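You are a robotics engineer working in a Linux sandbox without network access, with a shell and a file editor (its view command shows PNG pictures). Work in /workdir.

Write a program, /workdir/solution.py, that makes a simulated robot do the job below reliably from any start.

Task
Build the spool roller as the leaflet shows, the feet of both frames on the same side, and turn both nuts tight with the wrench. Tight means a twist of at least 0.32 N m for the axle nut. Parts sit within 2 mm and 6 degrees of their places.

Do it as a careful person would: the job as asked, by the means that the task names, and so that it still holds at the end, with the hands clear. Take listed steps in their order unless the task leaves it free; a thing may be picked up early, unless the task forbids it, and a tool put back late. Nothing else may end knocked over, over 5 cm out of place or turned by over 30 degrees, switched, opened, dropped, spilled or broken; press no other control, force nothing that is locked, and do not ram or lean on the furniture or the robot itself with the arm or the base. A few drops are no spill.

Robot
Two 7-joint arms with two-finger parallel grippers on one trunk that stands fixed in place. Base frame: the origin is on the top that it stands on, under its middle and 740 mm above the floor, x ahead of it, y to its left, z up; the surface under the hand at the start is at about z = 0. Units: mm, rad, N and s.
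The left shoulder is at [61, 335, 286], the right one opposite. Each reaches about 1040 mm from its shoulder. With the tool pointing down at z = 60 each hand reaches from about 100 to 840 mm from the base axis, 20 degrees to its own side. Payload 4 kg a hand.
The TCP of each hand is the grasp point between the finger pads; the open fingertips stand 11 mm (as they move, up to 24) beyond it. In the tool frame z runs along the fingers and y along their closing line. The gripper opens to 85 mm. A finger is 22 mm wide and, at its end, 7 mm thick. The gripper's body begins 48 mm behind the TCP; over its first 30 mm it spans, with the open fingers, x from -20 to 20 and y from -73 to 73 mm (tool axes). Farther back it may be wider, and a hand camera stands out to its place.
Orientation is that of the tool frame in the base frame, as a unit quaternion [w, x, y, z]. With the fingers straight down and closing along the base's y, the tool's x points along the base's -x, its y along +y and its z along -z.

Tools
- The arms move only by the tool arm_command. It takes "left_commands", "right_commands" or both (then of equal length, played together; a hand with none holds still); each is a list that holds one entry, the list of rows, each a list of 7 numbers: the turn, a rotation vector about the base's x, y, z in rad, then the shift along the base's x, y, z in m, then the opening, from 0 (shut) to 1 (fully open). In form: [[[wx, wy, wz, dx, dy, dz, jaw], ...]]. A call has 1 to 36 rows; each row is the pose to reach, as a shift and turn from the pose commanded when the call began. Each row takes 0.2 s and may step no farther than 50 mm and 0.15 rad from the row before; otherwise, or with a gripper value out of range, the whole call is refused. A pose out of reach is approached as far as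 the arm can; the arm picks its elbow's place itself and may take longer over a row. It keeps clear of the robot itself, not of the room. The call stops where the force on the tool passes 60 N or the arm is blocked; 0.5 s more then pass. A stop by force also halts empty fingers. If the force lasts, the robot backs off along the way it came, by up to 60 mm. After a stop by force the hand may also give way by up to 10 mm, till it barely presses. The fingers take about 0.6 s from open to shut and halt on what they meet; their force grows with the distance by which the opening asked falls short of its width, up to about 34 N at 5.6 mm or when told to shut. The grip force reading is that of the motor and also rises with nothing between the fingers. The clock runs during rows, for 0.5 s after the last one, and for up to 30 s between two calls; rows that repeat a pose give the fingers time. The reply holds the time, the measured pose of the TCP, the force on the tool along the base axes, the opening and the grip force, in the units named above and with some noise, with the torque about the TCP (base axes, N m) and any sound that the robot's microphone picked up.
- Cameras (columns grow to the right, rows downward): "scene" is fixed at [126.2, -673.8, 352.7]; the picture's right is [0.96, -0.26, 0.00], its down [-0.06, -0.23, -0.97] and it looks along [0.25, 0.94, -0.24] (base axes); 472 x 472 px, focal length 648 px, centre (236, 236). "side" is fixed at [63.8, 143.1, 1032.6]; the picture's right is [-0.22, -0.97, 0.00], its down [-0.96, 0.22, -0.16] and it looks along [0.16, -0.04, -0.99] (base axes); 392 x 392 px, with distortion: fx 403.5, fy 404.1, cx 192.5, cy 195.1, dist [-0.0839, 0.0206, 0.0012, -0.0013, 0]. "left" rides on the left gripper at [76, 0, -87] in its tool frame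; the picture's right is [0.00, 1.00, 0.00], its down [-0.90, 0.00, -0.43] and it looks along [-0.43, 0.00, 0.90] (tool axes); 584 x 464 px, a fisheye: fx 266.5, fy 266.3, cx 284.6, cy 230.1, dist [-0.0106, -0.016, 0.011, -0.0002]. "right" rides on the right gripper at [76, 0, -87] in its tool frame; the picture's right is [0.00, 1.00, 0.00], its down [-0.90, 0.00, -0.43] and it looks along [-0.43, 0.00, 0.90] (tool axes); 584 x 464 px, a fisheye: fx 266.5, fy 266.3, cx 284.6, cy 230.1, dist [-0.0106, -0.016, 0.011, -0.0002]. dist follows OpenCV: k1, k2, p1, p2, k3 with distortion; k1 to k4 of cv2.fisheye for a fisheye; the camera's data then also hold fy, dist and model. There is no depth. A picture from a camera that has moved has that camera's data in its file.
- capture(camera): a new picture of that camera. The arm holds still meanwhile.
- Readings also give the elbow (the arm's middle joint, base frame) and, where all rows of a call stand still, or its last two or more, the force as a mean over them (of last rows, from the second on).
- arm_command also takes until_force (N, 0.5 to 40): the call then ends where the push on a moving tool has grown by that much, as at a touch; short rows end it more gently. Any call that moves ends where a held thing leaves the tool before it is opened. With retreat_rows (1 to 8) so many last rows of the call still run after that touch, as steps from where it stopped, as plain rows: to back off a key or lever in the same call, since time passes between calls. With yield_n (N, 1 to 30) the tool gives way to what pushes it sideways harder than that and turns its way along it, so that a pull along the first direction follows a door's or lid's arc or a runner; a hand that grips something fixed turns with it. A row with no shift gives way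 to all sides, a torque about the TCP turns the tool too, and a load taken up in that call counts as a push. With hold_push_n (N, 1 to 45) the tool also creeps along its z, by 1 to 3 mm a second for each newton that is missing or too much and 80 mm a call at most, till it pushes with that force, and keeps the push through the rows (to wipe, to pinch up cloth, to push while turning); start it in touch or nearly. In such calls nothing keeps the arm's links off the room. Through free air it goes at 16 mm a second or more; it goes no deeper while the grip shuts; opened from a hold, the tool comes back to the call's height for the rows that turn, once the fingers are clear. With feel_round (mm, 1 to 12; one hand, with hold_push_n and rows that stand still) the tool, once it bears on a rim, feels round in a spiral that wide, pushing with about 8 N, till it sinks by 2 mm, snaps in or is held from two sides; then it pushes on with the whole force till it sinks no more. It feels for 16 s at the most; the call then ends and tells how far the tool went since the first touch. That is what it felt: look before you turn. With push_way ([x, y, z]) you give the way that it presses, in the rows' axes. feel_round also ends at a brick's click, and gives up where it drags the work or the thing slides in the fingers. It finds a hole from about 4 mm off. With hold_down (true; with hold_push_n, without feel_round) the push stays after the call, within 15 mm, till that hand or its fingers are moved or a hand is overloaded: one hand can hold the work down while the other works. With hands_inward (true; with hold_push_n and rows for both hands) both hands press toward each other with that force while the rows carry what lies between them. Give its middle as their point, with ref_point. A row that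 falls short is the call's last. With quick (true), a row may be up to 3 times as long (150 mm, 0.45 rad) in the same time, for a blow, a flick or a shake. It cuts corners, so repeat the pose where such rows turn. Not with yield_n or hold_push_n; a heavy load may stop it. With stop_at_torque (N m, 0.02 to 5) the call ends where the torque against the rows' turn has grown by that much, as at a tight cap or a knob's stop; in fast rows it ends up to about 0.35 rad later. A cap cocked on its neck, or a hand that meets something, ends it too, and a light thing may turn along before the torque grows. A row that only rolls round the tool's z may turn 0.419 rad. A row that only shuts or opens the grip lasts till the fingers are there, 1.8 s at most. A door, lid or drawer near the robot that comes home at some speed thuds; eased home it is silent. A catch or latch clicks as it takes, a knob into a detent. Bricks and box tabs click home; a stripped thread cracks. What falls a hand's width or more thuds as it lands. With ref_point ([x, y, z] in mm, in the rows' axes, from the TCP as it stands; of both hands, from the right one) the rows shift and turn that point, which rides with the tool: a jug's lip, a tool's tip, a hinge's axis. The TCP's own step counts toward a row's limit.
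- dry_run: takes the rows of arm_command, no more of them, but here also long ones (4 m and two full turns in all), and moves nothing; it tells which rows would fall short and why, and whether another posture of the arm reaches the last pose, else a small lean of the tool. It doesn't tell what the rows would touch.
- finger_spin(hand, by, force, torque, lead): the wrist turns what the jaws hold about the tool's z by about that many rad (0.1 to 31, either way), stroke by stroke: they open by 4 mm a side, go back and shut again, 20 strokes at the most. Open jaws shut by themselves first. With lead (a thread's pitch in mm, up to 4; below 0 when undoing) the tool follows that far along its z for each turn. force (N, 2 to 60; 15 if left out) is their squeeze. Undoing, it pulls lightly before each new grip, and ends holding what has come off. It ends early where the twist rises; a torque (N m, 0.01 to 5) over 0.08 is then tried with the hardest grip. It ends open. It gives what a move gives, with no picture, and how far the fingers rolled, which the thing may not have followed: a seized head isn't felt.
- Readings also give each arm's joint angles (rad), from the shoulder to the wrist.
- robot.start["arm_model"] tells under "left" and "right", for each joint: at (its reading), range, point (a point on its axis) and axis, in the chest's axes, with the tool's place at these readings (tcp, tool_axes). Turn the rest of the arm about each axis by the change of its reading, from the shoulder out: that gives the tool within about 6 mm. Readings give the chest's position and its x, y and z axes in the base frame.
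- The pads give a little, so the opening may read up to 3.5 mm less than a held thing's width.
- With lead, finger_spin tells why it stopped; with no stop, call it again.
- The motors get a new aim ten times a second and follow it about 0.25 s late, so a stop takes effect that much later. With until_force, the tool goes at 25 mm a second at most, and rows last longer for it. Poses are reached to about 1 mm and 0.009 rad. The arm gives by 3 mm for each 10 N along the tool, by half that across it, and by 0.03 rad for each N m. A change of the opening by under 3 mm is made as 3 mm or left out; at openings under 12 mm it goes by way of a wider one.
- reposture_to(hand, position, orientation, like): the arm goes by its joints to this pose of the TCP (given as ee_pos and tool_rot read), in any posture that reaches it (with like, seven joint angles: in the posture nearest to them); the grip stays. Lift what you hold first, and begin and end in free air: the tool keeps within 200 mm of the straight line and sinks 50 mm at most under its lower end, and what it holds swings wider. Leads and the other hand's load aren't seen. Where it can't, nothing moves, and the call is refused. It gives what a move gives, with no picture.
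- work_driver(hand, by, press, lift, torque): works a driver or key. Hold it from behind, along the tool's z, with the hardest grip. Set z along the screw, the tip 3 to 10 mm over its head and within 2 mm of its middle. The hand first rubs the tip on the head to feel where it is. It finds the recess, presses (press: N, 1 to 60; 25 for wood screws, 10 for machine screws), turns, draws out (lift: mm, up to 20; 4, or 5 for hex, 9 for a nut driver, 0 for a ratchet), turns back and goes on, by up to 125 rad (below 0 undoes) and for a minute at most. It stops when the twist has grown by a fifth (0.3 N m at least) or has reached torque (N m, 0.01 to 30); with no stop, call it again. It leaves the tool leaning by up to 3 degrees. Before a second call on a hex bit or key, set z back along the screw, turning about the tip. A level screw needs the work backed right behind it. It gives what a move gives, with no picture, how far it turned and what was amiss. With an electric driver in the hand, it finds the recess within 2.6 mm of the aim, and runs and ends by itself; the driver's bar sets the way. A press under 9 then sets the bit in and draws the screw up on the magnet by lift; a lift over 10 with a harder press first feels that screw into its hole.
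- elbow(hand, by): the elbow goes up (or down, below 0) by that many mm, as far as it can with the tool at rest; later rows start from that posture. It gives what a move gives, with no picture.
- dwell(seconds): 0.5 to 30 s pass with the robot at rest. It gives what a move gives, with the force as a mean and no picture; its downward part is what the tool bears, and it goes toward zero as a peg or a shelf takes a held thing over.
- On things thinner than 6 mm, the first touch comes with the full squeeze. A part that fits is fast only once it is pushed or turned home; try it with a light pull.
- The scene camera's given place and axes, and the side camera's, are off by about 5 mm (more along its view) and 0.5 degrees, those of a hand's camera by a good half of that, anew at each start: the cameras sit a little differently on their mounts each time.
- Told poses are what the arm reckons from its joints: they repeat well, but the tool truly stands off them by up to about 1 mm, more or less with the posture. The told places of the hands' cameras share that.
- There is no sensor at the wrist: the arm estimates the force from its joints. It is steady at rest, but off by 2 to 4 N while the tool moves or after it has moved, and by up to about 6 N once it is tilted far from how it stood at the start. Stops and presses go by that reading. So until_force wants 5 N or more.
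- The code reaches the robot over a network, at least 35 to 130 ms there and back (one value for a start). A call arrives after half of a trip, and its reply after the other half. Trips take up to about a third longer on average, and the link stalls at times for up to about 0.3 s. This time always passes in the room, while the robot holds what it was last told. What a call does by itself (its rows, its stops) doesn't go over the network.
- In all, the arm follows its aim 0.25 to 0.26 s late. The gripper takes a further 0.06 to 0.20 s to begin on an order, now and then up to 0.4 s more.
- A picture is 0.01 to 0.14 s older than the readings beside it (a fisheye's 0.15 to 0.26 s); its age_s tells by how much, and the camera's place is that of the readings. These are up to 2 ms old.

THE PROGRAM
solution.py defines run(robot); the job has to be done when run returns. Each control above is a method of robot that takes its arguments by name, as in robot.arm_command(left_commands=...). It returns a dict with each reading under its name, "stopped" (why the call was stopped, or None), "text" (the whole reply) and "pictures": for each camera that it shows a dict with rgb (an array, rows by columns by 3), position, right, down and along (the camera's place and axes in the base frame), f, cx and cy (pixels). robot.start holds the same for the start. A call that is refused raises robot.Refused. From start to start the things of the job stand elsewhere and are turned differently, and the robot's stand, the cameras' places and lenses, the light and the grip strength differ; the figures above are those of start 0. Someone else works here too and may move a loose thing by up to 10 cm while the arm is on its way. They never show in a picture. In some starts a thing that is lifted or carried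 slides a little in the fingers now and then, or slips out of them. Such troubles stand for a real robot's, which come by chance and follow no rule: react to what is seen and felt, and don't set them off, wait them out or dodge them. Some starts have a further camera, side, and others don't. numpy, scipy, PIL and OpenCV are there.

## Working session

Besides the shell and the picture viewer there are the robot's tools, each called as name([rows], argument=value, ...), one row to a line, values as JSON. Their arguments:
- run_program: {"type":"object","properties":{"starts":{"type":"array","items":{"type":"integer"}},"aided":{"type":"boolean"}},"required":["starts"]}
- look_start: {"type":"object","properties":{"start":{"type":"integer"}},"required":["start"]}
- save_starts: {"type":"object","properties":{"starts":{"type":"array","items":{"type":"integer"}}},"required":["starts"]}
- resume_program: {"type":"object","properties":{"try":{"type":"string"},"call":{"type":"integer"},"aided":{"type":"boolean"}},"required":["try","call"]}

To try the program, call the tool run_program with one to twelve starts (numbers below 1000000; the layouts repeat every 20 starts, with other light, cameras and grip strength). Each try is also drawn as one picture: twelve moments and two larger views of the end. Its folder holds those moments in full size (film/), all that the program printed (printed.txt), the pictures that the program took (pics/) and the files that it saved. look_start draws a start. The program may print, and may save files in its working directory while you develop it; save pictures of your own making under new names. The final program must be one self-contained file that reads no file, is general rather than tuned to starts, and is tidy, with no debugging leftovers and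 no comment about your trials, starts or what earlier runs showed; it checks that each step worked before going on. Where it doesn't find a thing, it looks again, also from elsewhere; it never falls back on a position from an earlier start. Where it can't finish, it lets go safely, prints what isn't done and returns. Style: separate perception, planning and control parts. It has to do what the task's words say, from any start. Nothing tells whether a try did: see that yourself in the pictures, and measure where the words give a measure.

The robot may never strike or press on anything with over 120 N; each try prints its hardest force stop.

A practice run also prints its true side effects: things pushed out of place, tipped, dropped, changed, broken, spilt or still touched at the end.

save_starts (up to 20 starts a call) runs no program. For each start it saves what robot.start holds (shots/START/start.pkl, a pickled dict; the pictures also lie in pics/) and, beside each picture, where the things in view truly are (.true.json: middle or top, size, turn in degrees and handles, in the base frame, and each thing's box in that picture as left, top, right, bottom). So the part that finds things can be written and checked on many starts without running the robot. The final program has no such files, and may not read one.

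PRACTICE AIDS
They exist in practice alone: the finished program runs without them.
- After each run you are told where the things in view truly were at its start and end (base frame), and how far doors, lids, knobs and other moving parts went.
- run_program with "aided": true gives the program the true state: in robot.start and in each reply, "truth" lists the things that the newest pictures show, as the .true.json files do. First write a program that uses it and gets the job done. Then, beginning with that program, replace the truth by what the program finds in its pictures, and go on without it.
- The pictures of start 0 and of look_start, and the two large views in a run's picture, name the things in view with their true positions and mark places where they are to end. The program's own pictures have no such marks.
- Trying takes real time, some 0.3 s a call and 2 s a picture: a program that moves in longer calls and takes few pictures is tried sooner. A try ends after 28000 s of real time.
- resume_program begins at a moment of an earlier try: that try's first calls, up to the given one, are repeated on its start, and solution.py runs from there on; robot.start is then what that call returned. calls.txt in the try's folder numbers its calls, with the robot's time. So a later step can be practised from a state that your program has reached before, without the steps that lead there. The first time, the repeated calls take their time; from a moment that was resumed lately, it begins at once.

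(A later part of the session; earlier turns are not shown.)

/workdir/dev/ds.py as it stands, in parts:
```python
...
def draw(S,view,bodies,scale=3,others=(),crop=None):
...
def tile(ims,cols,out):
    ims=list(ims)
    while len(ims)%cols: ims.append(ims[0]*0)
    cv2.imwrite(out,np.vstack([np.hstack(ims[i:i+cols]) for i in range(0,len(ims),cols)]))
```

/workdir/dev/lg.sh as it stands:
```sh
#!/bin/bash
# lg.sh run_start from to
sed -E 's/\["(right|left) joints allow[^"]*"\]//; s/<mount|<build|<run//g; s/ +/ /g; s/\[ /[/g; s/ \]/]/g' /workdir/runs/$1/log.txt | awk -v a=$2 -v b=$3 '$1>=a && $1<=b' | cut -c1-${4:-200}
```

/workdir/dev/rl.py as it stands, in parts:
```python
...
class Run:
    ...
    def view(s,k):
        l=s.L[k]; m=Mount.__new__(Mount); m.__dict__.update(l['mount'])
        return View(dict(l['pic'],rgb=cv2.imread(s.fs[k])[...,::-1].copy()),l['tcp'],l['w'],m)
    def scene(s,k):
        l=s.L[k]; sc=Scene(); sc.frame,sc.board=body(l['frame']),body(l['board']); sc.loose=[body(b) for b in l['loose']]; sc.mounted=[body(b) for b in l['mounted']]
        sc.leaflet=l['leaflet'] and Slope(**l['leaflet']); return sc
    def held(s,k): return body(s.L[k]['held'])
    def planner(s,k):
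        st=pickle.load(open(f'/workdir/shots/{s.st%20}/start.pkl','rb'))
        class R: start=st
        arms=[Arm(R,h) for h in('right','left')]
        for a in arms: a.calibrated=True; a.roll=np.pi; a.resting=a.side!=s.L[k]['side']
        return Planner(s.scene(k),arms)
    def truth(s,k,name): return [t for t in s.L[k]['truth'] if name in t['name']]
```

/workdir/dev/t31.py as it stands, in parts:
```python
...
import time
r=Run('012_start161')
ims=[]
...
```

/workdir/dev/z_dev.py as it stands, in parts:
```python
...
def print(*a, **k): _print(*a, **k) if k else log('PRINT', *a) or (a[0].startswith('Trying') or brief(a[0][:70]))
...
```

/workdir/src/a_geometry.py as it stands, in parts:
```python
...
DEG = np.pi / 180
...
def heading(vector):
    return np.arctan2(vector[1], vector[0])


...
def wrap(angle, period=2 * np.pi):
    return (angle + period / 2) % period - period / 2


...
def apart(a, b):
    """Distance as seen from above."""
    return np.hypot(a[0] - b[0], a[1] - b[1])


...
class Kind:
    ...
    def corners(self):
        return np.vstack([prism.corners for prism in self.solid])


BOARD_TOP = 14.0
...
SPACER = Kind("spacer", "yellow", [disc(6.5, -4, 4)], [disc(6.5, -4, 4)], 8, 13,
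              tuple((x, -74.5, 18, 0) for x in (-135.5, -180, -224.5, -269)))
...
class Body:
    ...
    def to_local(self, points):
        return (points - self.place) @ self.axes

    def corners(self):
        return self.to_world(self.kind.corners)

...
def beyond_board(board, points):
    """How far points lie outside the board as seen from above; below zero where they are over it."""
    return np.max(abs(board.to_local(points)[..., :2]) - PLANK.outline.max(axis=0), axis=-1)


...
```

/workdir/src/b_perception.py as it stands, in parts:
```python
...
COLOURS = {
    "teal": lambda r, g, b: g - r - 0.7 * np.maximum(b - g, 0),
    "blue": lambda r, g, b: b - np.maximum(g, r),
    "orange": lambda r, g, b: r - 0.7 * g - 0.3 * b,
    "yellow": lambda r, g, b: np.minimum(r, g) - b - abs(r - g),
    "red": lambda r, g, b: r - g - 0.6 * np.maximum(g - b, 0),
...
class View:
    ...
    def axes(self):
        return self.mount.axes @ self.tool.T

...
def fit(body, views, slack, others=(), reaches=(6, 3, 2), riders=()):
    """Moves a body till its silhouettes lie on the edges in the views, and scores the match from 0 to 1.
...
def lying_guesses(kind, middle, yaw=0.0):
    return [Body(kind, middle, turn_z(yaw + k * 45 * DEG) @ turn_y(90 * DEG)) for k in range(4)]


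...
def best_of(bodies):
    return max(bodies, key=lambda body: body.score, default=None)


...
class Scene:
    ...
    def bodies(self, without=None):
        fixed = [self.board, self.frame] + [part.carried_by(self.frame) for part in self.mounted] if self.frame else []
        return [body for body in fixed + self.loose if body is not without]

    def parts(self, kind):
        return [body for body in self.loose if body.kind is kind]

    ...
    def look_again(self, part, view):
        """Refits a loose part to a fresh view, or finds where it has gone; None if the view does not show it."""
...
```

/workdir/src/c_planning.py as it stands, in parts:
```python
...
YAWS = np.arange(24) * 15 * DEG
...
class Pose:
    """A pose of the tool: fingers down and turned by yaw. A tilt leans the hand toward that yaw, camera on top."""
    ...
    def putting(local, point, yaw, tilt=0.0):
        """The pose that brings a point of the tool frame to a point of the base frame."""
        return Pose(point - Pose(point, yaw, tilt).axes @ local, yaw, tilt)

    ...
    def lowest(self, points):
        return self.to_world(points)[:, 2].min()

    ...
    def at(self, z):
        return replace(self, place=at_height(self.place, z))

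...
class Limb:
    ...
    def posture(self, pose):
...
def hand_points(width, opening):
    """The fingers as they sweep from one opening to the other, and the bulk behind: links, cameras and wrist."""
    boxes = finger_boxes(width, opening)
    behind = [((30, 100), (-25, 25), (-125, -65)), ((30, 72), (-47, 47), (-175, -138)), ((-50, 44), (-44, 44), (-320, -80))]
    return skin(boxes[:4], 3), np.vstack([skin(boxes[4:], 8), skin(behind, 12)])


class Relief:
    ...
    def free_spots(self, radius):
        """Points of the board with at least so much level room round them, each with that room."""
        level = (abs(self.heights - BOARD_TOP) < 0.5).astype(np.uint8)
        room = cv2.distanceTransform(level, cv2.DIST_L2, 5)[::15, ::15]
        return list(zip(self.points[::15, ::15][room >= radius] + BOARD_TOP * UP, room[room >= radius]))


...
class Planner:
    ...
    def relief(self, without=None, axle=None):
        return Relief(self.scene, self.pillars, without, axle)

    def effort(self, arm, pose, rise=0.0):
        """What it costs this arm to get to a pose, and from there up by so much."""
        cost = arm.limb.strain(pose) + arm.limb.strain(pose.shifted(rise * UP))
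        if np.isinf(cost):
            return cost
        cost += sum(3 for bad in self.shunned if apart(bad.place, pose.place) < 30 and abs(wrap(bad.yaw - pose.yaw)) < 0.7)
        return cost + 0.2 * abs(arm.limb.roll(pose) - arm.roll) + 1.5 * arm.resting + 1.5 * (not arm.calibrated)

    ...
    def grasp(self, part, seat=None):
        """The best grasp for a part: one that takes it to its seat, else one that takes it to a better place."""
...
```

View /workdir/pics/a.png

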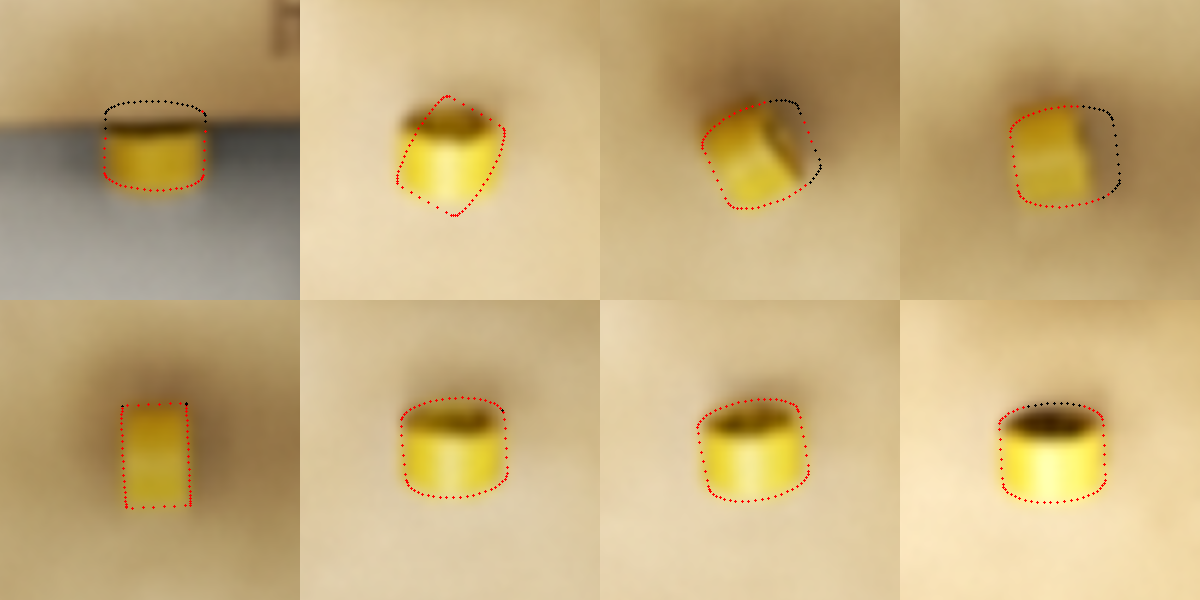

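```bash
cd /workdir && cat > dev/t32.py <<'P'
from rl import *
import time, collections
r=Run('012_start161')
k=20; pl=r.planner(k); sc=pl.scene; p=min(sc.parts(SPACER),key=lambda b:apart(b.place,(304,119)))
g=pl.grasp(p); sc.loose.remove(p); rel=pl.relief(); held=g.held; arm=g.arm
for tilt in (62,55,50,45):
  tilt*=DEG; C=collections.Counter()
  fingers = hand_points(13, 23)[0]; level = Pose(np.zeros(3), 0, tilt)
  bottom = min(level.lowest(held.corners()), level.lowest(fingers) - 1.5)
  for arm in pl.arms:
   for spot,room in rel.free_spots(14.5)[::3]:
    for yaw in YAWS:
        pose = Pose.putting(held.place, spot, yaw, tilt).at(BOARD_TOP - bottom)
        q=arm.limb.posture(pose); bad=[i for i in range(7) if not arm.limb.LIMITS[i,0]<=q[i]<=arm.limb.LIMITS[i,1]]
        if bad: C[(arm.side,'lim',tuple(bad[:1]))]+=1; continue
        if np.isinf(pl.effort(arm,pose,126)): C[(arm.side,'rise')]+=1; continue
        C[(arm.side,'ok' if rel.room(pose,13,22.5,1)[0]<np.inf else 'room')]+=1
  print(round(tilt/DEG),sorted(C.items()))
P
cat > dev/t33.py <<'P'
from rl import *
COLOURS['sallow']=lambda r,g,b: 250*(np.minimum(r,g)-b-0.6*abs(r-g))/(r+g+b+40)*1.6
COLOURS['noblue']=lambda r,g,b: -b*0.7
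COLOURS['mix']=lambda r,g,b: 0.5*COLOURS['sallow'](r,g,b)-0.4*b
res={}
for d in sorted(glob.glob('/workdir/runs/01[12]_start*')):
    try: r=Run(os.path.basename(d))
    except Exception as e: continue
    n=0
    for k,l in enumerate(r.L):
        if not l['why'].startswith('take') or k>=len(r.fs): continue
        T=[t for t in l['truth'] if 'spacer' in t['name'] and t['tilt']>80 and apart(t['centre'],l['tcp'])<40]
        if not T or n>7: continue
        n+=1; t=T[0]; v=r.view(k); sc=r.scene(k); c=np.array(t['centre'],float); c[2]=6.5 if c[2]<10 else 20.5
        oth=[b for b in sc.bodies() if not(b.kind is SPACER and apart(b.place,c)<8)]
        out=[]
        for col in ('yellow','sallow','noblue','mix'):
            K=replace(SPACER,colour=col)
            b=best_of(fit(b,[v],(2,2,0,0,0,.2),oth,(4,3,2)) for b in lying_guesses(K,c+[.7,-.7,0],0.3))
            e=wrap(heading(b.axes[:,2])-(t['yaw']+90)*DEG,np.pi)/DEG; res.setdefault(col,[]).append((abs(e),apart(b.place,c),b.score)); out.append('%4.0f %.1f s%.2f'%(e,apart(b.place,c),b.score))
        print(r.st,k,c,'view %3.0f'%(wrap(heading(v.eye-c)-(t['yaw']+90)*DEG,np.pi)/DEG),' | '.join(out))
for c,v in res.items(): v=np.array(v); print(c,np.median(v,0),(v[:,0]>20).sum(),len(v))
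P
cd dev && python3 t32.py; python3 t33.py
```

```text
62 [(('left', 'lim', (0,)), 633), (('left', 'lim', (1,)), 125), (('left', 'lim', (2,)), 34), (('left', 'lim', (3,)), 1058), (('left', 'lim', (5,)), 83), (('left', 'lim', (6,)), 48), (('left', 'rise'), 49), (('left', 'room'), 106), (('right', 'lim', (0,)), 708), (('right', 'lim', (1,)), 113), (('right', 'lim', (2,)), 69), (('right', 'lim', (3,)), 828), (('right', 'lim', (5,)), 146), (('right', 'lim', (6,)), 57), (('right', 'ok'), 3), (('right', 'rise'), 45), (('right', 'room'), 167)]
55 [(('left', 'lim', (0,)), 624), (('left', 'lim', (1,)), 68), (('left', 'lim', (2,)), 35), (('left', 'lim', (3,)), 1084), (('left', 'lim', (5,)), 97), (('left', 'lim', (6,)), 43), (('left', 'ok'), 2), (('left', 'rise'), 24), (('left', 'room'), 159), (('right', 'lim', (0,)), 662), (('right', 'lim', (1,)), 84), (('right', 'lim', (2,)), 77), (('right', 'lim', (3,)), 836), (('right', 'lim', (5,)), 160), (('right', 'lim', (6,)), 58), (('right', 'ok'), 25), (('right', 'rise'), 31), (('right', 'room'), 203)]
50 [(('left', 'lim', (0,)), 626), (('left', 'lim', (1,)), 40), (('left', 'lim', (2,)), 36), (('left', 'lim', (3,)), 1074), (('left', 'lim', (5,)), 101), (('left', 'lim', (6,)), 43), (('left', 'ok'), 14), (('left', 'rise'), 16), (('left', 'room'), 186), (('right', 'lim', (0,)), 629), (('right', 'lim', (1,)), 66), (('right', 'lim', (2,)), 81), (('right', 'lim', (3,)), 797), (('right', 'lim', (5,)), 170), (('right', 'lim', (6,)), 72), (('right', 'ok'), 47), (('right', 'rise'), 33), (('right', 'room'), 241)]
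45 [(('left', 'lim', (0,)), 596), (('left', 'lim', (1,)), 33), (('left', 'lim', (2,)), 41), (('left', 'lim', (3,)), 1021), (('left', 'lim', (5,)), 105), (('left', 'lim', (6,)), 59), (('left', 'ok'), 42), (('left', 'rise'), 15), (('left', 'room'), 224), (('right', 'lim', (0,)), 585), (('right', 'lim', (1,)), 36), (('right', 'lim', (2,)), 84), (('right', 'lim', (3,)), 760), (('right', 'lim', (5,)), 178), (('right', 'lim', (6,)), 80), (('right', 'ok'), 97), (('right', 'rise'), 35), (('right', 'room'), 281)]
140 36 [191.  289.    6.5] view  -4   58 1.5 s0.78 |   10 1.0 s0.87 |    7 1.5 s0.64 |    4 1.5 s0.92
140 37 [370.   39.   20.5] view  -0    1 0.5 s0.62 |   48 1.1 s0.62 |    0 0.6 s0.85 |    1 1.1 s0.75
140 38 [370.   39.   20.5] view  59  -12 0.7 s0.71 |   -5 0.5 s0.80 |    1 0.2 s0.78 |   -3 0.4 s0.80
140 39 [357.  247.   20.5] view -61    8 1.0 s0.72 |   -3 1.4 s0.90 |  -10 1.1 s0.44 |   -5 1.6 s0.84
140 40 [357.  247.   20.5] view   8   -6 0.9 s0.54 |  -14 0.8 s0.63 |   -6 0.8 s0.85 |   -9 1.0 s0.77
140 41 [357.  246.   20.5] view -11    5 0.3 s0.80 |   -3 0.1 s0.86 |   88 1.5 s0.53 |    5 1.9 s0.69
140 44 [190.  319.    6.5] view  -3   56 1.4 s0.63 |  -27 0.5 s0.76 |   -5 0.7 s0.66 |   14 1.1 s0.77
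140 45 [370.   40.   20.5] view  -0    4 0.6 s0.70 |   16 0.7 s0.69 |    3 0.5 s0.80 |    9 0.6 s0.74
141 14 [139.   53.    6.5] view   1  -63 1.4 s0.81 |  -10 1.3 s0.86 |    4 1.0 s0.91 |   -7 1.2 s0.92
141 15 [305.  120.   20.5] view  -1    5 1.1 s0.64 |    5 0.4 s0.59 |   -1 0.6 s0.84 |   -1 0.3 s0.74
141 16 [305.  120.   20.5] view -24  -72 0.8 s0.64 |   17 0.4 s0.66 |    5 0.6 s0.83 |   12 0.5 s0.74
141 17 [304.  135.   20.5] view -13    7 0.8 s0.69 |   19 0.4 s0.62 |    4 0.4 s0.81 |   10 0.4 s0.73
141 18 [290.  224.   20.5] view -46  -18 0.6 s0.78 |  -59 0.4 s0.77 |   38 1.5 s0.54 |  -59 1.4 s0.68
141 19 [290.  224.   20.5] view -76   79 0.9 s0.77 |  -64 0.6 s0.78 |   76 2.0 s0.59 |  -54 0.6 s0.73
141 20 [290.  224.   20.5] view  74  -74 0.7 s0.80 |   45 0.2 s0.83 |   74 1.5 s0.60 |   73 1.1 s0.76
142 46 [356.  215.    6.5] view   0   43 1.3 s0.58 |  -44 1.4 s0.73 |  -25 2.0 s0.40 |  -17 1.4 s0.74
142 48 [356.  215.    6.5] view  -1    5 0.4 s0.74 |    1 0.8 s0.76 |  -77 2.0 s0.38 |   12 1.1 s0.68
145 37 [175.  -98.    6.5] view  37    3 0.5 s0.72 |   40 1.0 s0.85 |   -3 2.3 s0.77 |   -2 1.8 s0.84
149 45 [185.  204.    6.5] view -38    2 1.5 s0.55 |   -2 1.4 s0.73 |   89 1.8 s0.25 |  -39 2.1 s0.67
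149 46 [354.   48.   20.5] view   5    3 1.9 s0.62 |    4 1.7 s0.94 |    3 1.9 s0.47 |    5 1.7 s0.80
150 14 [185.  131.    6.5] view  44   66 0.6 s0.79 |   50 0.6 s0.89 |  -52 2.7 s0.63 |   30 0.6 s0.77
155 15 [ 500.  -159.     6.5] view  -3   49 1.3 s0.73 |   14 0.2 s0.93 |   11 1.3 s0.55 |   14 0.4 s0.87
159 37 [190.   99.    6.5] view   3   56 3.0 s0.79 |    4 1.7 s0.89 |  -17 1.2 s0.48 |    8 1.5 s0.79
159 42 [190.   99.    6.5] view   2  -63 1.0 s0.67 |    3 1.3 s0.92 |    9 1.4 s0.51 |    4 1.3 s0.85
159 44 [190.   99.    6.5] view   1   55 0.4 s0.60 |   -5 1.6 s0.90 |  -15 1.7 s0.52 |   -7 1.5 s0.81
160 35 [191.  289.    6.5] view   5   64 1.8 s0.81 |    4 1.1 s0.96 |   -9 1.0 s0.65 |    3 1.2 s0.96
160 36 [191.  289.    6.5] view  26    3 0.1 s0.75 |    8 1.5 s0.90 |   16 1.8 s0.25 |   10 1.8 s0.86
160 37 [369.   25.   20.5] view   2   -0 0.8 s0.73 |    3 1.3 s0.76 |    2 1.1 s0.82 |    2 1.2 s0.83
160 38 [355.  204.   20.5] view -42  -44 0.1 s0.74 |  -42 0.1 s0.80 |  -53 2.2 s0.65 |  -86 1.5 s0.78
160 42 [191.  289.    6.5] view   4    6 0.5 s0.82 |    4 0.9 s0.94 |    7 0.4 s0.65 |    4 0.8 s0.89
160 47 [191.  289.    6.5] view   4    7 0.6 s0.77 |    4 1.0 s0.93 |  -16 0.9 s0.58 |    2 1.2 s0.90
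160 48 [368.   25.   20.5] view   2   -1 0.4 s0.75 |    6 0.6 s0.75 |    1 0.5 s0.84 |    2 0.6 s0.82
160 49 [355.  205.   20.5] view -10  -12 0.9 s0.74 |  -11 0.4 s0.83 |  -32 0.9 s0.64 |  -48 0.5 s0.78
161 17 [139.   53.    6.5] view  -2   57 1.9 s0.81 |    4 1.3 s0.91 |    8 1.0 s0.82 |    5 1.1 s0.91
161 18 [303.  120.   20.5] view   2   62 0.4 s0.63 |   63 1.0 s0.63 |   -6 0.4 s0.81 |  -15 0.6 s0.73
161 19 [303.  120.   20.5] view  59  -15 0.3 s0.60 |   -9 0.6 s0.74 |   -2 0.2 s0.83 |   -5 0.4 s0.80
161 20 [303.  120.   20.5] view  79    1 1.2 s0.77 |   -1 0.5 s0.83 |    2 0.3 s0.66 |    6 0.4 s0.83
161 21 [306.  121.   20.5] view  89    2 1.1 s0.85 |    1 1.1 s0.91 |    1 0.9 s0.50 |    1 1.0 s0.82
161 22 [306.  121.   20.5] view   2    6 0.9 s0.68 |   47 0.3 s0.59 |    0 0.3 s0.81 |    2 0.3 s0.69
161 23 [303.  122.   20.5] view  -3  -16 0.5 s0.65 |   61 1.0 s0.62 |   -8 0.7 s0.76 |  -14 0.8 s0.70
161 24 [306.  120.   20.5] view  -1    9 0.4 s0.55 |   18 0.8 s0.59 |    4 0.7 s0.84 |    8 0.9 s0.75
162 47 [356.  215.    6.5] view  -1   54 4.0 s0.64 |    8 1.7 s0.82 |   11 0.8 s0.48 |    6 2.0 s0.81
yellow [11.69  0.83  0.73] 17 42
sallow [9.5  0.87 0.81] 12 42
noblue [7.8  0.96 0.65] 10 42
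mix [7.19 1.06 0.78] 7 42
```

```bash
cd /workdir && grep -n "rspac\*" runs/012_start159/log.txt; dev/lg.sh 012_start159 385 412 220; echo; dev/lg.sh 012_start159 440 503 200 | grep -v "travel<"
```

```text
360: 402.9 ## |rspac*
402: 456.2 ## |rspac*
417: 473.4 ## |rspac*
 385.4 r nudge<grip<release<thread_on [304.5 -40.6 139.3] y-120.3 t0.3 r187 d [-0.1 -0.4 -0.1] F [0.2 0.4 1.9] T [-0.12 0.05 -0.14] w 32.5 W932
 386.4 r go<rise<clear_axle<thread_on [304.5 -40.6 164.7] y-120.3 t0.2 r187 d [-0.1 -0.4 0.5] F [-0.6 -0.3 -1.5] T [0.1 -0.12 -0.09] w 32.5 W933
 387.4 r inspect [304.4 -40.6 164.5] y-120.3 t0.3 r187 d [-0.2 -0.4 0.3] F [-0.6 -0.3 -1.4] T [0.1 -0.12 -0.09] w 32.5 W934
 387.4 look 36
 387.4 refit True axle frame [305.04 9.75 18.33] up s0.74 truth-est [-0.04 -0.74 -0.33] tilt 0 yaw -89.99
 387.4 height bearing [305.05 -40.25 96.83] up s0.00 truth-est [-1.05 -0.75 21.17] tilt 1
 387.4 ## h22.3
 389.3 r travel<reach_over<push_home<send_home [305.7 -40.1 164.5] y-135.0 t-0.1 r175 d [0.7 0.2 0.4] F [-0.3 0.5 0.2] T [-0.24 -0.13 -0.05] w 11.2 W937
 390.3 r go<push_home<send_home<attempt [304.5 -39.7 153.1] y-135.0 t-0.1 r174 d [-0.5 0.6 0.2] F [0.5 -0.2 1.2] T [-0.03 0.12 0.05] w 11.2 W938
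 393.9 r press<push<push_home<send_home [304.7 -41.2 123.4] y-135.0 t0.4 r174 d [5.9 6.7 28.7] F [-0.8 -0.2 2.3] T [0.08 -0.06 -0.13] w 11.2 stopped in row 15 (right hand): the force on the tool changed by as much as was
 393.9 press ended -1.33
 394.9 r nudge<grip<leave_push<push_home [304.7 -41.2 123.3] y-135.0 t-0.0 r174 d [0. 0. -0.1] F [-0.4 -0.3 -0.1] T [0.24 -0.11 -0.12] w 23.2 W967
 396.1 r go<rise<clear_axle<leave_push [304.6 -40.9 164.4] y-135.1 t-0.0 r174 d [-0.1 0.3 0.3] F [-0.9 0.4 -0.7] T [0.09 -0.01 -0.12] w 23.2 W968
 396.1 ## f-1.3
 401.9 r travel<take<fetch<attempt [181.3 99. 120.] y0.9 t-0.3 r263 d [-0.3 0.1 -0.4] F [0.3 0.3 1.6] T [-0.08 0.11 0.02] w 23.2 W973
 402.9 r take<fetch<attempt [181.5 99. 120.3] y0.9 t-0.3 r263 d [-0.1 0.1 -0.1] F [0.3 0.2 1.7] T [-0.07 0.1 0.03] w 23.2 W974
 402.9 look 37
 402.9 look_again spacer [191.36 99.27 6.5] lying s0.54 truth-est [-1.36 -0.27 -0.5] tilt 90 moved 0.8
 402.9 ## |rspac*
 402.9 grasp Pose(place=array([182.42, 100.37, 25.89]), yaw=np.float64(-0.12327988551634507), tilt=np.float64(0.0)) [-9. -0. 19.39] 5.698149096022629
 404.7 r go<pick<take<fetch [182.6 100.8 120.1] y-7.2 t-0.3 r256 d [0.2 0.4 -0.2] F [-0.8 -1.3 0.3] T [0.26 0.05 0.06] w 23.2 W977
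 409.2 r touch<pick<take<fetch [182.6 100.8 37.6] y-7.0 t-0.2 r251 d [0.2 0.4 11.7] F [-1.5 0.8 0.9] T [-0.16 -0.02 -0.03] w 23.2 stopped in row 20 (right hand): the force on the tool changed by as much as was asked; the
 409.2 ## [the fingers missed the spacer]
 409.2 PRINT Trying again: the fingers missed the spacer.
 410.2 r nudge<grip<release<free_hand [182.6 100.8 37.5] y-7.0 t-0.2 r251 d [0. 0. -0.1] F [-1.2 0.8 0.4] T [-0.16 -0.02 -0.03] w 34.4 W990

 440.1 r touch<thread_on<attempt [299.1 61.4 125.7] y-195.3 t-0.1 r115 d [0.4 -0. 3.5] F [0.2 1.3 3.] T [-0.28 0. 0.1] w 12.7 stopped in row 9 (right hand): the force on the tool changed by as much as
 441.0 r nudge<grip<release<thread_on [299.1 61.4 125.5] y-195.3 t0.0 r115 d [0. 0. -0.2] F [0.7 1.5 2.2] T [-0.3 0. 0.1] w 22.4 W1056
 442.2 r go<rise<clear_axle<thread_on [298.4 61.4 164.9] y-195.3 t0.0 r114 d [-0.7 0. 0.8] F [1. 0.3 -0.6] T [-0.14 0.22 0.04] w 22.4 W1057
 443.2 r inspect [298.5 61.2 164.6] y-195.3 t0.0 r114 d [-0.6 -0.2 0.5] F [1. 0.3 -0.6] T [-0.13 0.22 0.04] w 22.4 W1058
 443.2 look 40
 443.2 refit True axle frame [305.27 9.76 18.33] up s0.84 truth-est [-0.27 0.15 -0.33] tilt 0 yaw -90.60
 443.2 height spacer [305.79 59.76 104.33] up s0.00 truth-est [0.21 -0.76 -0.33] tilt 0
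 443.2 ## h-0.5
 451.9 r look_from<find_part<take<fetch [356.9 101. 224.9] y0.0 t0.1 r289 d [-0.2 -0.1 -0.1] F [-0.7 -0.6 1.1] T [0.15 -0.07 -0.11] w 84.7 W1067
 451.9 look 41
 456.2 r take<fetch<attempt [180.9 99.4 120.6] y-0.1 t0.3 r265 d [-0.5 -0.1 0.2] F [0.1 0. 1.4] T [-0.05 -0.06 -0.12] w 22.8 W1072
 456.2 look 42
 456.2 look_again spacer [189.83 99.04 6.5] lying s0.62 truth-est [0.17 -0.04 -0.5] tilt 90 moved 0.8
 456.2 ## |rspac*
 456.2 grasp Pose(place=array([181.1 , 101.21, 25.89]), yaw=np.float64(-0.24392030398165096), tilt=np.float64(0.0)) [-9. -0. 19.39] 9.766001026702972
 458.0 r go<pick<take<fetch [181.7 101.5 120.5] y-13.9 t-0.0 r253 d [0.6 0.3 -0.1] F [0.4 -0.9 0.9] T [0.02 0.19 0.01] w 22.8 W1074
 462.5 r touch<pick<take<fetch [181.2 102. 37.4] y-13.9 t-0.1 r248 d [0.1 0.8 11.5] F [1.3 0.6 2.] T [-0.07 0.32 0.05] w 22.8 stopped in row 20 (right hand): the force on the tool changed by as much a
 462.5 ## [the fingers missed the spacer]
 462.5 PRINT Trying again: the fingers missed the spacer.
 463.6 r nudge<grip<release<free_hand [181.4 101.2 37.5] y-13.9 t-0.1 r248 d [0.2 -0.8 0.1] F [0.3 0. 1.4] T [0. 0.2 0.02] w 34.0 W1089
 465.6 r go<rise<clear_axle<free_hand [181.8 101. 164.2] y-13.9 t0.1 r255 d [0.6 -1. 0.1] F [-0.4 -0.4 -0.3] T [-0.02 0.03 0.] w 34.0 W1090
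 469.2 r look_from<find_part<take<fetch [358.4 100. 225.4] y0.0 t0.1 r289 d [-0.2 -0.7 0.4] F [-0.2 -1.2 0.] T [0.15 -0.03 -0.06] w 85.1 W1094
 469.2 look 43
 473.4 r take<fetch<attempt [181.3 98.8 120.3] y-1.1 t-0.0 r263 d [-0.2 -0.6 -0.1] F [0. -0.2 0.9] T [0.03 0.07 -0.04] w 22.8 W1099
 473.4 look 44
 473.4 look_again spacer [189.89 99.22 6.5] lying s0.59 truth-est [0.11 -0.22 -0.5] tilt 90 moved 0.6
 473.4 ## |rspac*
 473.4 grasp Pose(place=array([180.93, 100.04, 25.89]), yaw=np.float64(-0.09081990546627043), tilt=np.float64(0.0)) [-9. -0. 19.39] 11.70262198136839
 474.9 r go<pick<take<fetch [180.4 99.6 120.] y-5.2 t-0.2 r259 d [-0.5 -0.4 -0.3] F [0. 0.4 0.8] T [-0.03 -0.07 -0.14] w 22.8 W1101
 479.7 r touch<pick<take<fetch [181. 99.8 25.9] y-5.2 t-0.2 r253 d [0.1 -0.2 0.] F [-1. 0.7 1.2] T [0.02 -0.1 -0.01] w 22.8 W1105
 480.7 r nudge<grip<pick<take [181.1 99.9 25.8] y-5.2 t0.1 r254 d [0.2 -0.1 -0.1] F [-1.4 0.5 0.2] T [0.05 -0.19 -0.05] w 12.7 W1107
 482.1 r go<rise<pick<take [180.5 99.7 41.7] y-5.2 t0.1 r255 d [-0.4 -0.3 -0.1] F [-0.9 0.4 -1.9] T [-0.07 -0.13 -0.03] w 12.7 W1109
 494.0 ## [the right arm fell short of its pose]
 494.0 PRINT Trying again: the right arm fell short of its pose.
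 495.5 PRINT Trying again: the right arm fell short of its pose.
 497.0 PRINT Trying again: the right arm fell short of its pose.
 498.5 PRINT Trying again: the right arm fell short of its pose.
 498.5 PRINT Not done: the right arm fell short of its pose.
 498.5 ## Not done: the right arm fell short of its pose.
 500.1 PRINT While withdrawing: the right arm fell short of its pose.
 500.1 ## While withdrawing: the right arm fell short of its pose.
 501.6 PRINT While withdrawing: the right arm fell short of its pose.
 501.6 ## While withdrawing: the right arm fell short of its pose.
```

```bash
cd /workdir && cat > dev/t34.py <<'P'
from rl import *
ims=[]
for st,ks in ((159,(37,42,44)),(160,(35,36,42,47)),(161,(17,))):
  r=Run('012_start%d'%st)
  for k in ks:
    v=r.view(k); pl=r.planner(k); sc=pl.scene; b0=sc.board
    t=min([t for t in r.truth(k,'spacer')],key=lambda t:apart(t['centre'],v.tcp))
    p=min(sc.parts(SPACER),key=lambda b:apart(b.place,t['centre'])); seen=sc.look_again(p,v)
    af=r.truth(k,'axle frame')
    print(st,k,t['centre'],seen.place,'board',b0.place,round(b0.yaw/DEG,2),'->',sc.board.place,round(sc.board.yaw/DEG,2),round(sc.board.score,2),'beyond',beyond_board(b0,np.array(t['centre'])),beyond_board(sc.board,seen.place),af and (af[0]['centre'],af[0]['yaw']))
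    ims.append(draw(S,v,[seen,sc.board],4,crop=(t['centre'],200)))
tile(ims,4,'/workdir/pics/a.png')
P
cd dev && python3 t34.py
```

```text
159 37 [190.0, 99.0, 6.0] [191.36  99.27   6.5 ] board [305.3    9.31   7.  ] -89.87 -> [307.97  10.88   7.  ] -90.04 0.93 beyond 5.100537034322741 6.6808345892993515 ([296.0, 10.0, 70.0], -90.0)
159 42 [190.0, 99.0, 6.0] [189.83  99.04   6.5 ] board [305.88  11.07   7.  ] -90.14 -> [307.54  10.7    7.  ] -90.04 0.93 beyond 6.095729390277214 7.7687636438079295 ([296.0, 10.0, 70.0], -91.0)
159 44 [190.0, 99.0, 6.0] [189.89  99.22   6.5 ] board [307.54  10.7    7.  ] -90.04 -> [307.8   10.85   7.  ] -90.05 0.92 beyond 7.600973068783176 7.985486843205251 ([296.0, 10.0, 70.0], -91.0)
160 35 [191.0, 289.0, 6.0] [191.94 288.13   6.5 ] board [305.29 109.92   7.  ] -89.96 -> [304.6  109.62   7.  ] -90.03 0.93 beyond 4.151917959395178 2.749176477250913 ([296.0, 110.0, 70.0], -90.0)
160 36 [190.0, 319.0, 6.0] [190.08 318.86   6.5 ] board [304.6  109.62   7.  ] -90.03 -> [304.38 109.77   7.  ] -90.07 0.94 beyond 4.700818506966058 4.544001277239545 ([296.0, 110.0, 70.0], -90.0)
160 42 [191.0, 289.0, 6.0] [191.46 288.46   6.5 ] board [304.5  110.07   7.  ] -89.93 -> [304.23 109.57   7.  ] -90.06 0.94 beyond 3.2901642327271503 2.9361021488572305 ([296.0, 110.0, 70.0], -90.0)
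160 47 [191.0, 289.0, 6.0] [191.08 289.03   6.5 ] board [304.23 109.57   7.  ] -90.06 -> [304.27 109.46   7.  ] -90.05 0.94 beyond 3.400556290987012 3.3598941840505034 ([296.0, 110.0, 70.0], -90.0)
161 17 [139.0, 53.0, 6.0] [139.9   52.46   6.5 ] board [254.17  10.5    7.  ] -90.26 -> [254.33   9.66   7.  ] -90.11 0.89 beyond 5.362657821992897 4.503268524602234 ([246.0, 10.0, 70.0], -90.0)
```

View /workdir/pics/a.png

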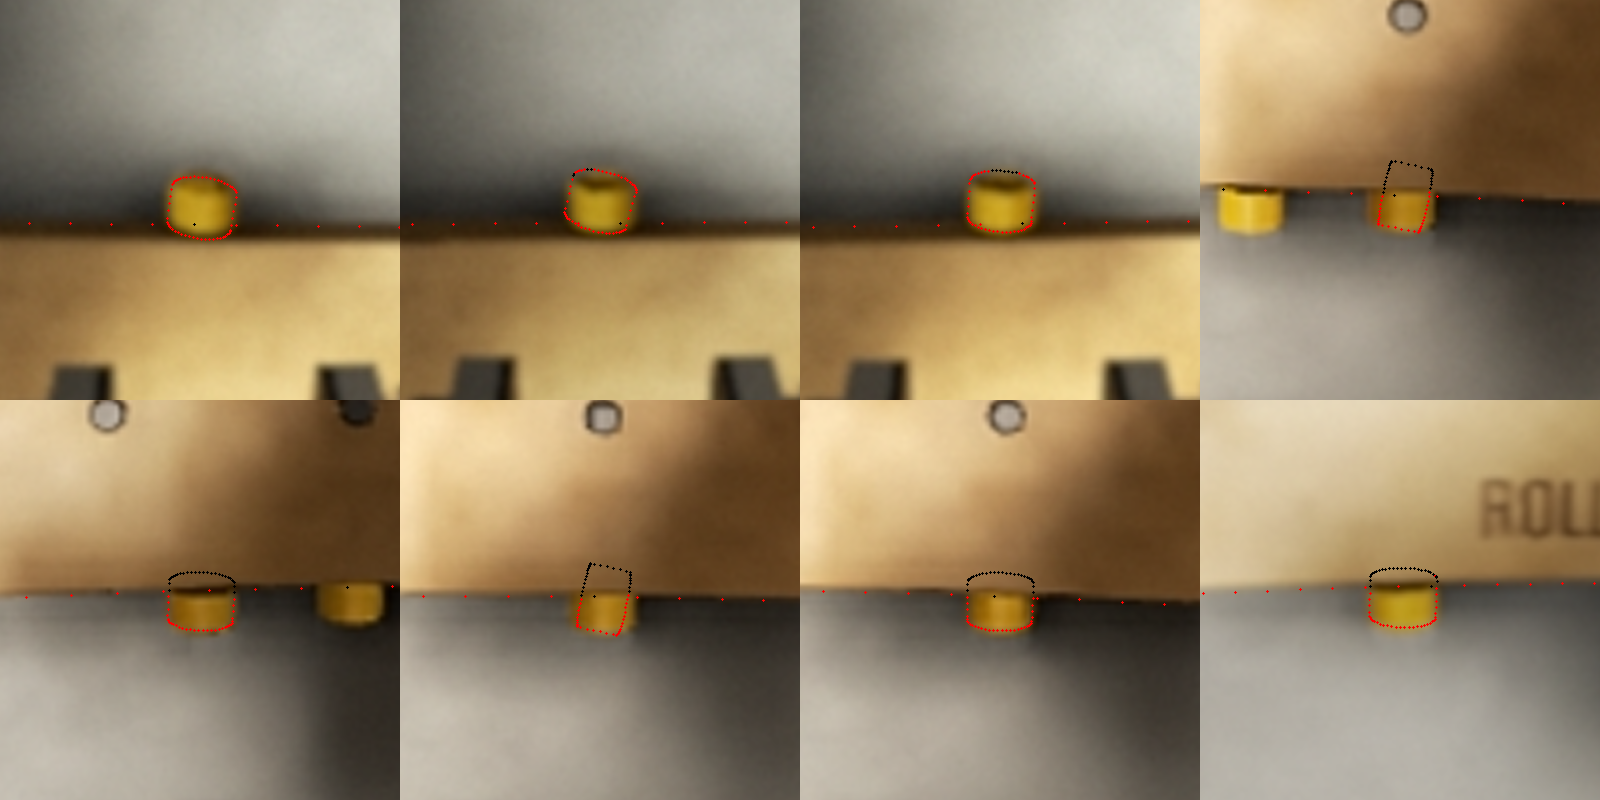

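```bash
cd /workdir && for d in runs/009* runs/011* runs/012*; do echo "$(basename $d): $(grep -o "\[the [a-z ]*slipped[^]]*\]\|MOVED([^)]*)\|\[the fingers missed[^]]*\]\|HAND[3-9][.0-9]*\|HAND1[0-9][.0-9]*" $d/printed.txt | tr '\n' ' ')"; done; cat runs/012_start156/printed.txt | cut -c1-900
```

```text
009_start120: 
009_start121: 
009_start122: 
009_start123: [the fingers missed the roller] [the fingers missed the roller] [the fingers missed the roller] [the fingers missed the roller] [the fingers missed the roller] [the fingers missed the roller] 
009_start124: 
009_start125: [the fingers missed the roller] [the fingers missed the roller] [the fingers missed the roller] [the fingers missed the roller] 
009_start126: MOVED(None) 
009_start127: [the fingers missed the roller] [the fingers missed the roller] MOVED(None) [the fingers missed the roller] 
009_start128: [the fingers missed the roller] [the fingers missed the roller] [the fingers missed the roller] [the fingers missed the roller] [the fingers missed the roller] [the fingers missed the roller] 
009_start129: [the fingers missed the spacer] 
009_start130: 
009_start131: 
011_start140: [the fingers missed the spanner] [the fingers missed the spanner] 
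011_start141: 
011_start142: [the fingers missed the spacer] 
011_start143: 
011_start144: MOVED(15) MOVED(None) [the fingers missed the spacer] 
011_start145: MOVED(None) MOVED(None) MOVED(None) MOVED(None) MOVED(None) MOVED(None) MOVED(None) MOVED(None) MOVED(None) MOVED(None) MOVED(None) MOVED(None) 
011_start146: 
011_start147: [the fingers missed the roller] [the fingers missed the roller] 
011_start148: 
011_start149: MOVED(None) [the fingers missed the spanner] [the fingers missed the spanner] 
011_start150: MOVED(None) 
011_start151: [the fingers missed the spacer] 
012_start152: [the fingers missed the spacer] 
012_start153: [the spanner slipped out of the fingers] 
012_start154: [the roller slipped out of the fingers] [the spanner slipped out of the fingers] 
012_start155: [the spacer slipped out of the fingers] HAND4.3 
012_start156: [the spacer slipped out of the fingers] 
012_start157: 
012_start158: 
012_start159: [the fingers missed the spacer] [the fingers missed the spacer] 
012_start160: 
012_start161: [the fingers missed the spacer] 
012_start162: HAND3.7 HAND3.4 
012_start163: 
found14 |rspac h0.8 |rspac [the spacer slipped out of the fingers] h- h- h- |rspac/-8 h0.6 |rbear h90.1 f0.0 |rbear h91.1 f-0.1 |rroll h-0.7 f-0.1 |rroll h0.8 f-0.3 |rbear h23.0 f-0.1 |rbear h29.7 f-0.2 [the right arm fell short of its pose] [the right arm fell short of its pose] [the right arm fell short of its pose] [the right arm fell short of its pose] [the right arm fell short of its pose] ABORT t=445 wall=1068
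```

```bash
cd /workdir && grep -n "slipped" -B4 -A3 runs/012_start156/log.txt | sed -E 's/\["(right|left) joints allow[^"]*"\]//' | cut -c1-230 | head -12; grep -n "slipped" -B3 -A3 runs/012_start155/log.txt | cut -c1-230 | head -9;  grep -n "slipped" -B3 -A3 runs/012_start154/log.txt | cut -c1-230 | head -9; cat > dev/t35.py <<'P'
from rl import *
for st in (156,155,154):
  r=Run('012_start%d'%st); seen=set()
  for k,l in enumerate(r.L):
    for t in l['truth']:
        if 'spacer' in t['name'] or 'roller' in t['name']:
            key=(t['name'],round(t['centre'][0]/6),round(t['centre'][1]/6),round(t['centre'][2]/6))
            if key not in seen and t['centre'][2]<60: seen.add(key); print(st,k,round(l['t']),l['why'][:20],t['name'],t['centre'],t['tilt'],'local',r.scene(max(k,12)).frame.to_local(np.array(t['centre'])).round())
P
cd dev; python3 t35.py | awk '$2>10'
```

```text
88-  92.1 r touch<pick<take<fetch [177.2 -77.9  40.3] y-255.0 t0.1 r28 d [ 0.3  0.2 -0.1] F [0.1 1.6 0.6] T [-0.08  0.04  0.19] w 22.8   W149
89-  93.3 r nudge<grip<pick<take [177.2 -78.   40.3] y-254.9 t0.1 r28 d [ 0.3  0.1 -0.1] F [0.  1.7 0.7] T [-0.08  0.03  0.19] w 12.8   W153
90-  94.6 r go<rise<pick<take [176.8 -77.5  56.6] y-255.0 t0.0 r29 d [-0.1  0.6  0.3] F [ 0.2 -1.2 -0.5] T [ 0.23  0.07 -0.09] w 12.8   W156
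91-  97.1 r travel<hover<thread_on<attempt [255.5 -90.7 166.6] y-269.8 t-0.2 r38 d [ 0.5 -0.7  0.3] F [1.4 0.1 0. ] T [ 0.18  0.22 -0.04] w 0.0 stopped in row 9 (right hand): the held thing left the tool; the commanded pose is now
92:  97.1 ## [the spacer slipped out of the fingers]
93:  97.1 PRINT Trying again: the spacer slipped out of the fingers.
94-  98.1 r nudge<grip<release<free_hand [255.3 -90.6 166.6] y-269.8 t-0.1 r38 d [-0.2  0.1  0. ] F [1.4 0.1 0.2] T [ 0.19  0.2  -0.05] w 8.0   W163
95-  99.1 r go<rise<clear_axle<free_hand [255.3 -90.6 166.6] y-269.8 t-0.1 r38 d [-0.2  0.1  0. ] F [1.4 0.1 0.2] T [ 0.18  0.22 -0.05] w 8.0   W164
96- 100.2 r inspect<mount<build<run [255.3 -90.6 166.6] y-269.8 t-0.1 r38 d [-0.2  0.1  0. ] F [1.4 0.1 0.2] T [ 0.17  0.22 -0.05] w 8.0   W166
96- 115.3 r nudge<grip<pick<take [ 500.9 -168.8   25.8] y-264.4 t-0.0 r77 d [-0.  -0.2 -0.1] F [-0.8  0.7 -0.7] T [ 0.03 -0.13  0.2 ] w 12.8  ["right joints allow a turn about the tool's z of: [2.094, -5.934]"] W182
97- 116.7 r go<rise<pick<take [ 501.1 -168.7   41.9] y-264.4 t-0.0 r77 d [ 0.2 -0.1  0.1] F [-0.1 -0.4 -1. ] T [ 0.18  0.01 -0.21] w 12.8  ["right joints allow a turn about the tool's z of: [2.094, -5.934]"] W184
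98- 120.8 r travel<put<lay_down<fetch [ 620.1 -237.3  168.7] y-207.9 t16.3 r124 d [ -45.1 -186.5   -0.3] F [ 0.1  0.6 -0.4] T [ 0.01 -0.03  0.11] w 0.0 stopped in row 13 (right hand): the held thing left the tool; the commanded po
99: 120.8 ## [the spacer slipped out of the fingers]
100: 120.8 PRINT Trying again: the spacer slipped out of the fingers.
101- 122.3 r nudge<grip<release<free_hand [ 619.8 -237.2  168.5] y-208.1 t16.3 r124 d [-0.3  0.1 -0.2] F [ 0.4  0.6 -0.4] T [0.01 0.02 0.11] w 8.0  ["right joints allow a turn about the tool's z of: [3.142, -4.538]"] W196
102- 123.3 r go<rise<clear_axle<free_hand [ 619.8 -237.2  168.5] y-208.1 t16.3 r124 d [-0.3  0.1  0. ] F [ 0.2  0.6 -0.6] T [ 0.01 -0.02  0.11] w 8.0  ["right joints allow a turn about the tool's z of: [3.142, -4.538]"] W198
103- 126.3 r travel<take<fetch<attempt [ 615.  -118.4  120.7] y-209.7 t-0.1 r124 d [-0.  -0.3  0.3] F [-0.1  0.1 -1. ] T [ 0.1  -0.03  0.12] w 22.8  ["right joints allow a turn about the tool's z of: [2.618, -4.538]"] W205
250- 287.6 r nudge<grip<pick<take [385.2 152.5  84.7] y-135.0 t-0.1 r163 d [ 0.4 -0.3 -0.3] F [ 1.  -0.1  2. ] T [0.15 0.09 0.23] w 35.2  ["right joints allow a turn about the tool's z of: [3.491, -3.84]"] W639
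251- 289.0 r go<rise<pick<take [385.1 152.4 101. ] y-135.0 t-0.2 r163 d [ 0.3 -0.4  0.3] F [ 1.4 -0.4 -1.3] T [0.02 0.07 0.05] w 35.2  ["right joints allow a turn about the tool's z of: [3.491, -3.84]"] W642
252- 291.8 r travel<hover<thread_on<attempt [345.9 -57.8 217. ] y-155.6 t0.3 r159 d [41.2 82.5  6.3] F [1.8 1.1 0. ] T [-0.1   0.15  0.  ] w 0.0 stopped in row 10 (right hand): the held thing left the tool; the commanded pose is n
253: 291.8 ## [the roller slipped out of the fingers]
254: 291.8 PRINT Trying again: the roller slipped out of the fingers.
255- 292.8 r nudge<grip<release<free_hand [346.  -58.1 217.5] y-155.6 t0.3 r159 d [ 0.1 -0.3  0.5] F [ 0.8  0.  -1.5] T [ 0.05 -0.14 -0.04] w 8.0  ["right joints allow a turn about the tool's z of: [3.84, -4.538]"] W648
256- 293.7 r go<rise<clear_axle<free_hand [345.9 -58.1 217.4] y-155.6 t0.4 r158 d [ 0.  -0.3 -0.1] F [ 2.4  0.7 -2. ] T [-0.17  0.14 -0.21] w 8.0  ["right joints allow a turn about the tool's z of: [3.84, -4.538]"] W649
257- 295.7 r travel<look_from<inspect<mount [ 324.6 -139.1  165. ] y-150.0 t0.1 r172 d [-0.8 -0.   0. ] F [ 1.9 -0.3  0. ] T [0.   0.2  0.18] w 85.1  ["right joints allow a turn about the tool's z of: [4.363, -4.538]"] W650
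--
156 13 82 inspect<mount<build< axle spacer [255.0, 10.0, 26.0] 0 local [-50.  -0.   8.]
156 15 100 inspect<mount<build< axle spacer [241.0, -94.0, 26.0] 0 local [ 54. -14.   8.]
156 20 139 inspect<mount<build< axle spacer [256.0, -90.0, 26.0] 0 local [50.  1.  8.]
156 23 168 inspect<mount<build< axle spacer [255.0, -90.0, 26.0] 0 local [50. -0.  8.]
156 26 228 inspect<mount<build< axle spacer [256.0, 10.0, 26.0] 0 local [-50.   1.   8.]
156 27 264 take<fetch<attempt<m flanged roller [330.0, -128.0, 48.0] 0 local [87. 76. 30.]
155 14 102 inspect<mount<build< axle spacer [490.0, -45.0, 26.0] 0 local [-50.   1.   8.]
155 16 127 take<fetch<attempt<m axle spacer [514.0, -183.0, 4.0] 0 local [ -25. -137.  -14.]
155 18 151 inspect<mount<build< axle spacer [589.0, -45.0, 26.0] 0 local [50.  1.  8.]
155 22 217 take<fetch<attempt<m axle spacer [491.0, -44.0, 26.0] 1 local [-48.   1.   8.]
155 22 217 take<fetch<attempt<m axle spacer [590.0, -44.0, 26.0] 0 local [51.  1.  8.]
154 13 81 inspect<mount<build< axle spacer [305.0, -40.0, 26.0] 0 local [-50.   0.   8.]
154 16 110 inspect<mount<build< axle spacer [305.0, -140.0, 26.0] 0 local [51.  1.  8.]
154 19 140 inspect<mount<build< axle spacer [305.0, -141.0, 26.0] 0 local [51.  0.  8.]
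154 28 297 look_from<inspect<mo flanged roller [364.0, -66.0, 32.0] 90 local [-24.  59.  14.]
154 34 352 take<fetch<attempt<m flanged roller [355.0, 96.0, 32.0] 90 local [-185.   51.   14.]
154 35 381 take<fetch<attempt<m flanged roller [356.0, 94.0, 48.0] 0 local [-183.   52.   30.]
154 110 1184 facts step axle spacer [305.0, -141.0, 28.0] 1 local [50.  1. 10.]
154 124 1210 facts step axle spacer [306.0, -39.0, 27.0] 1 local [-52.   1.   9.]
154 124 1210 facts step axle spacer [302.0, -139.0, 27.0] 1 local [48. -2.  9.]
154 125 1211 facts step roller kit board [303.0, -88.0, 13.0] 0 local [-3. -1. -5.]
```

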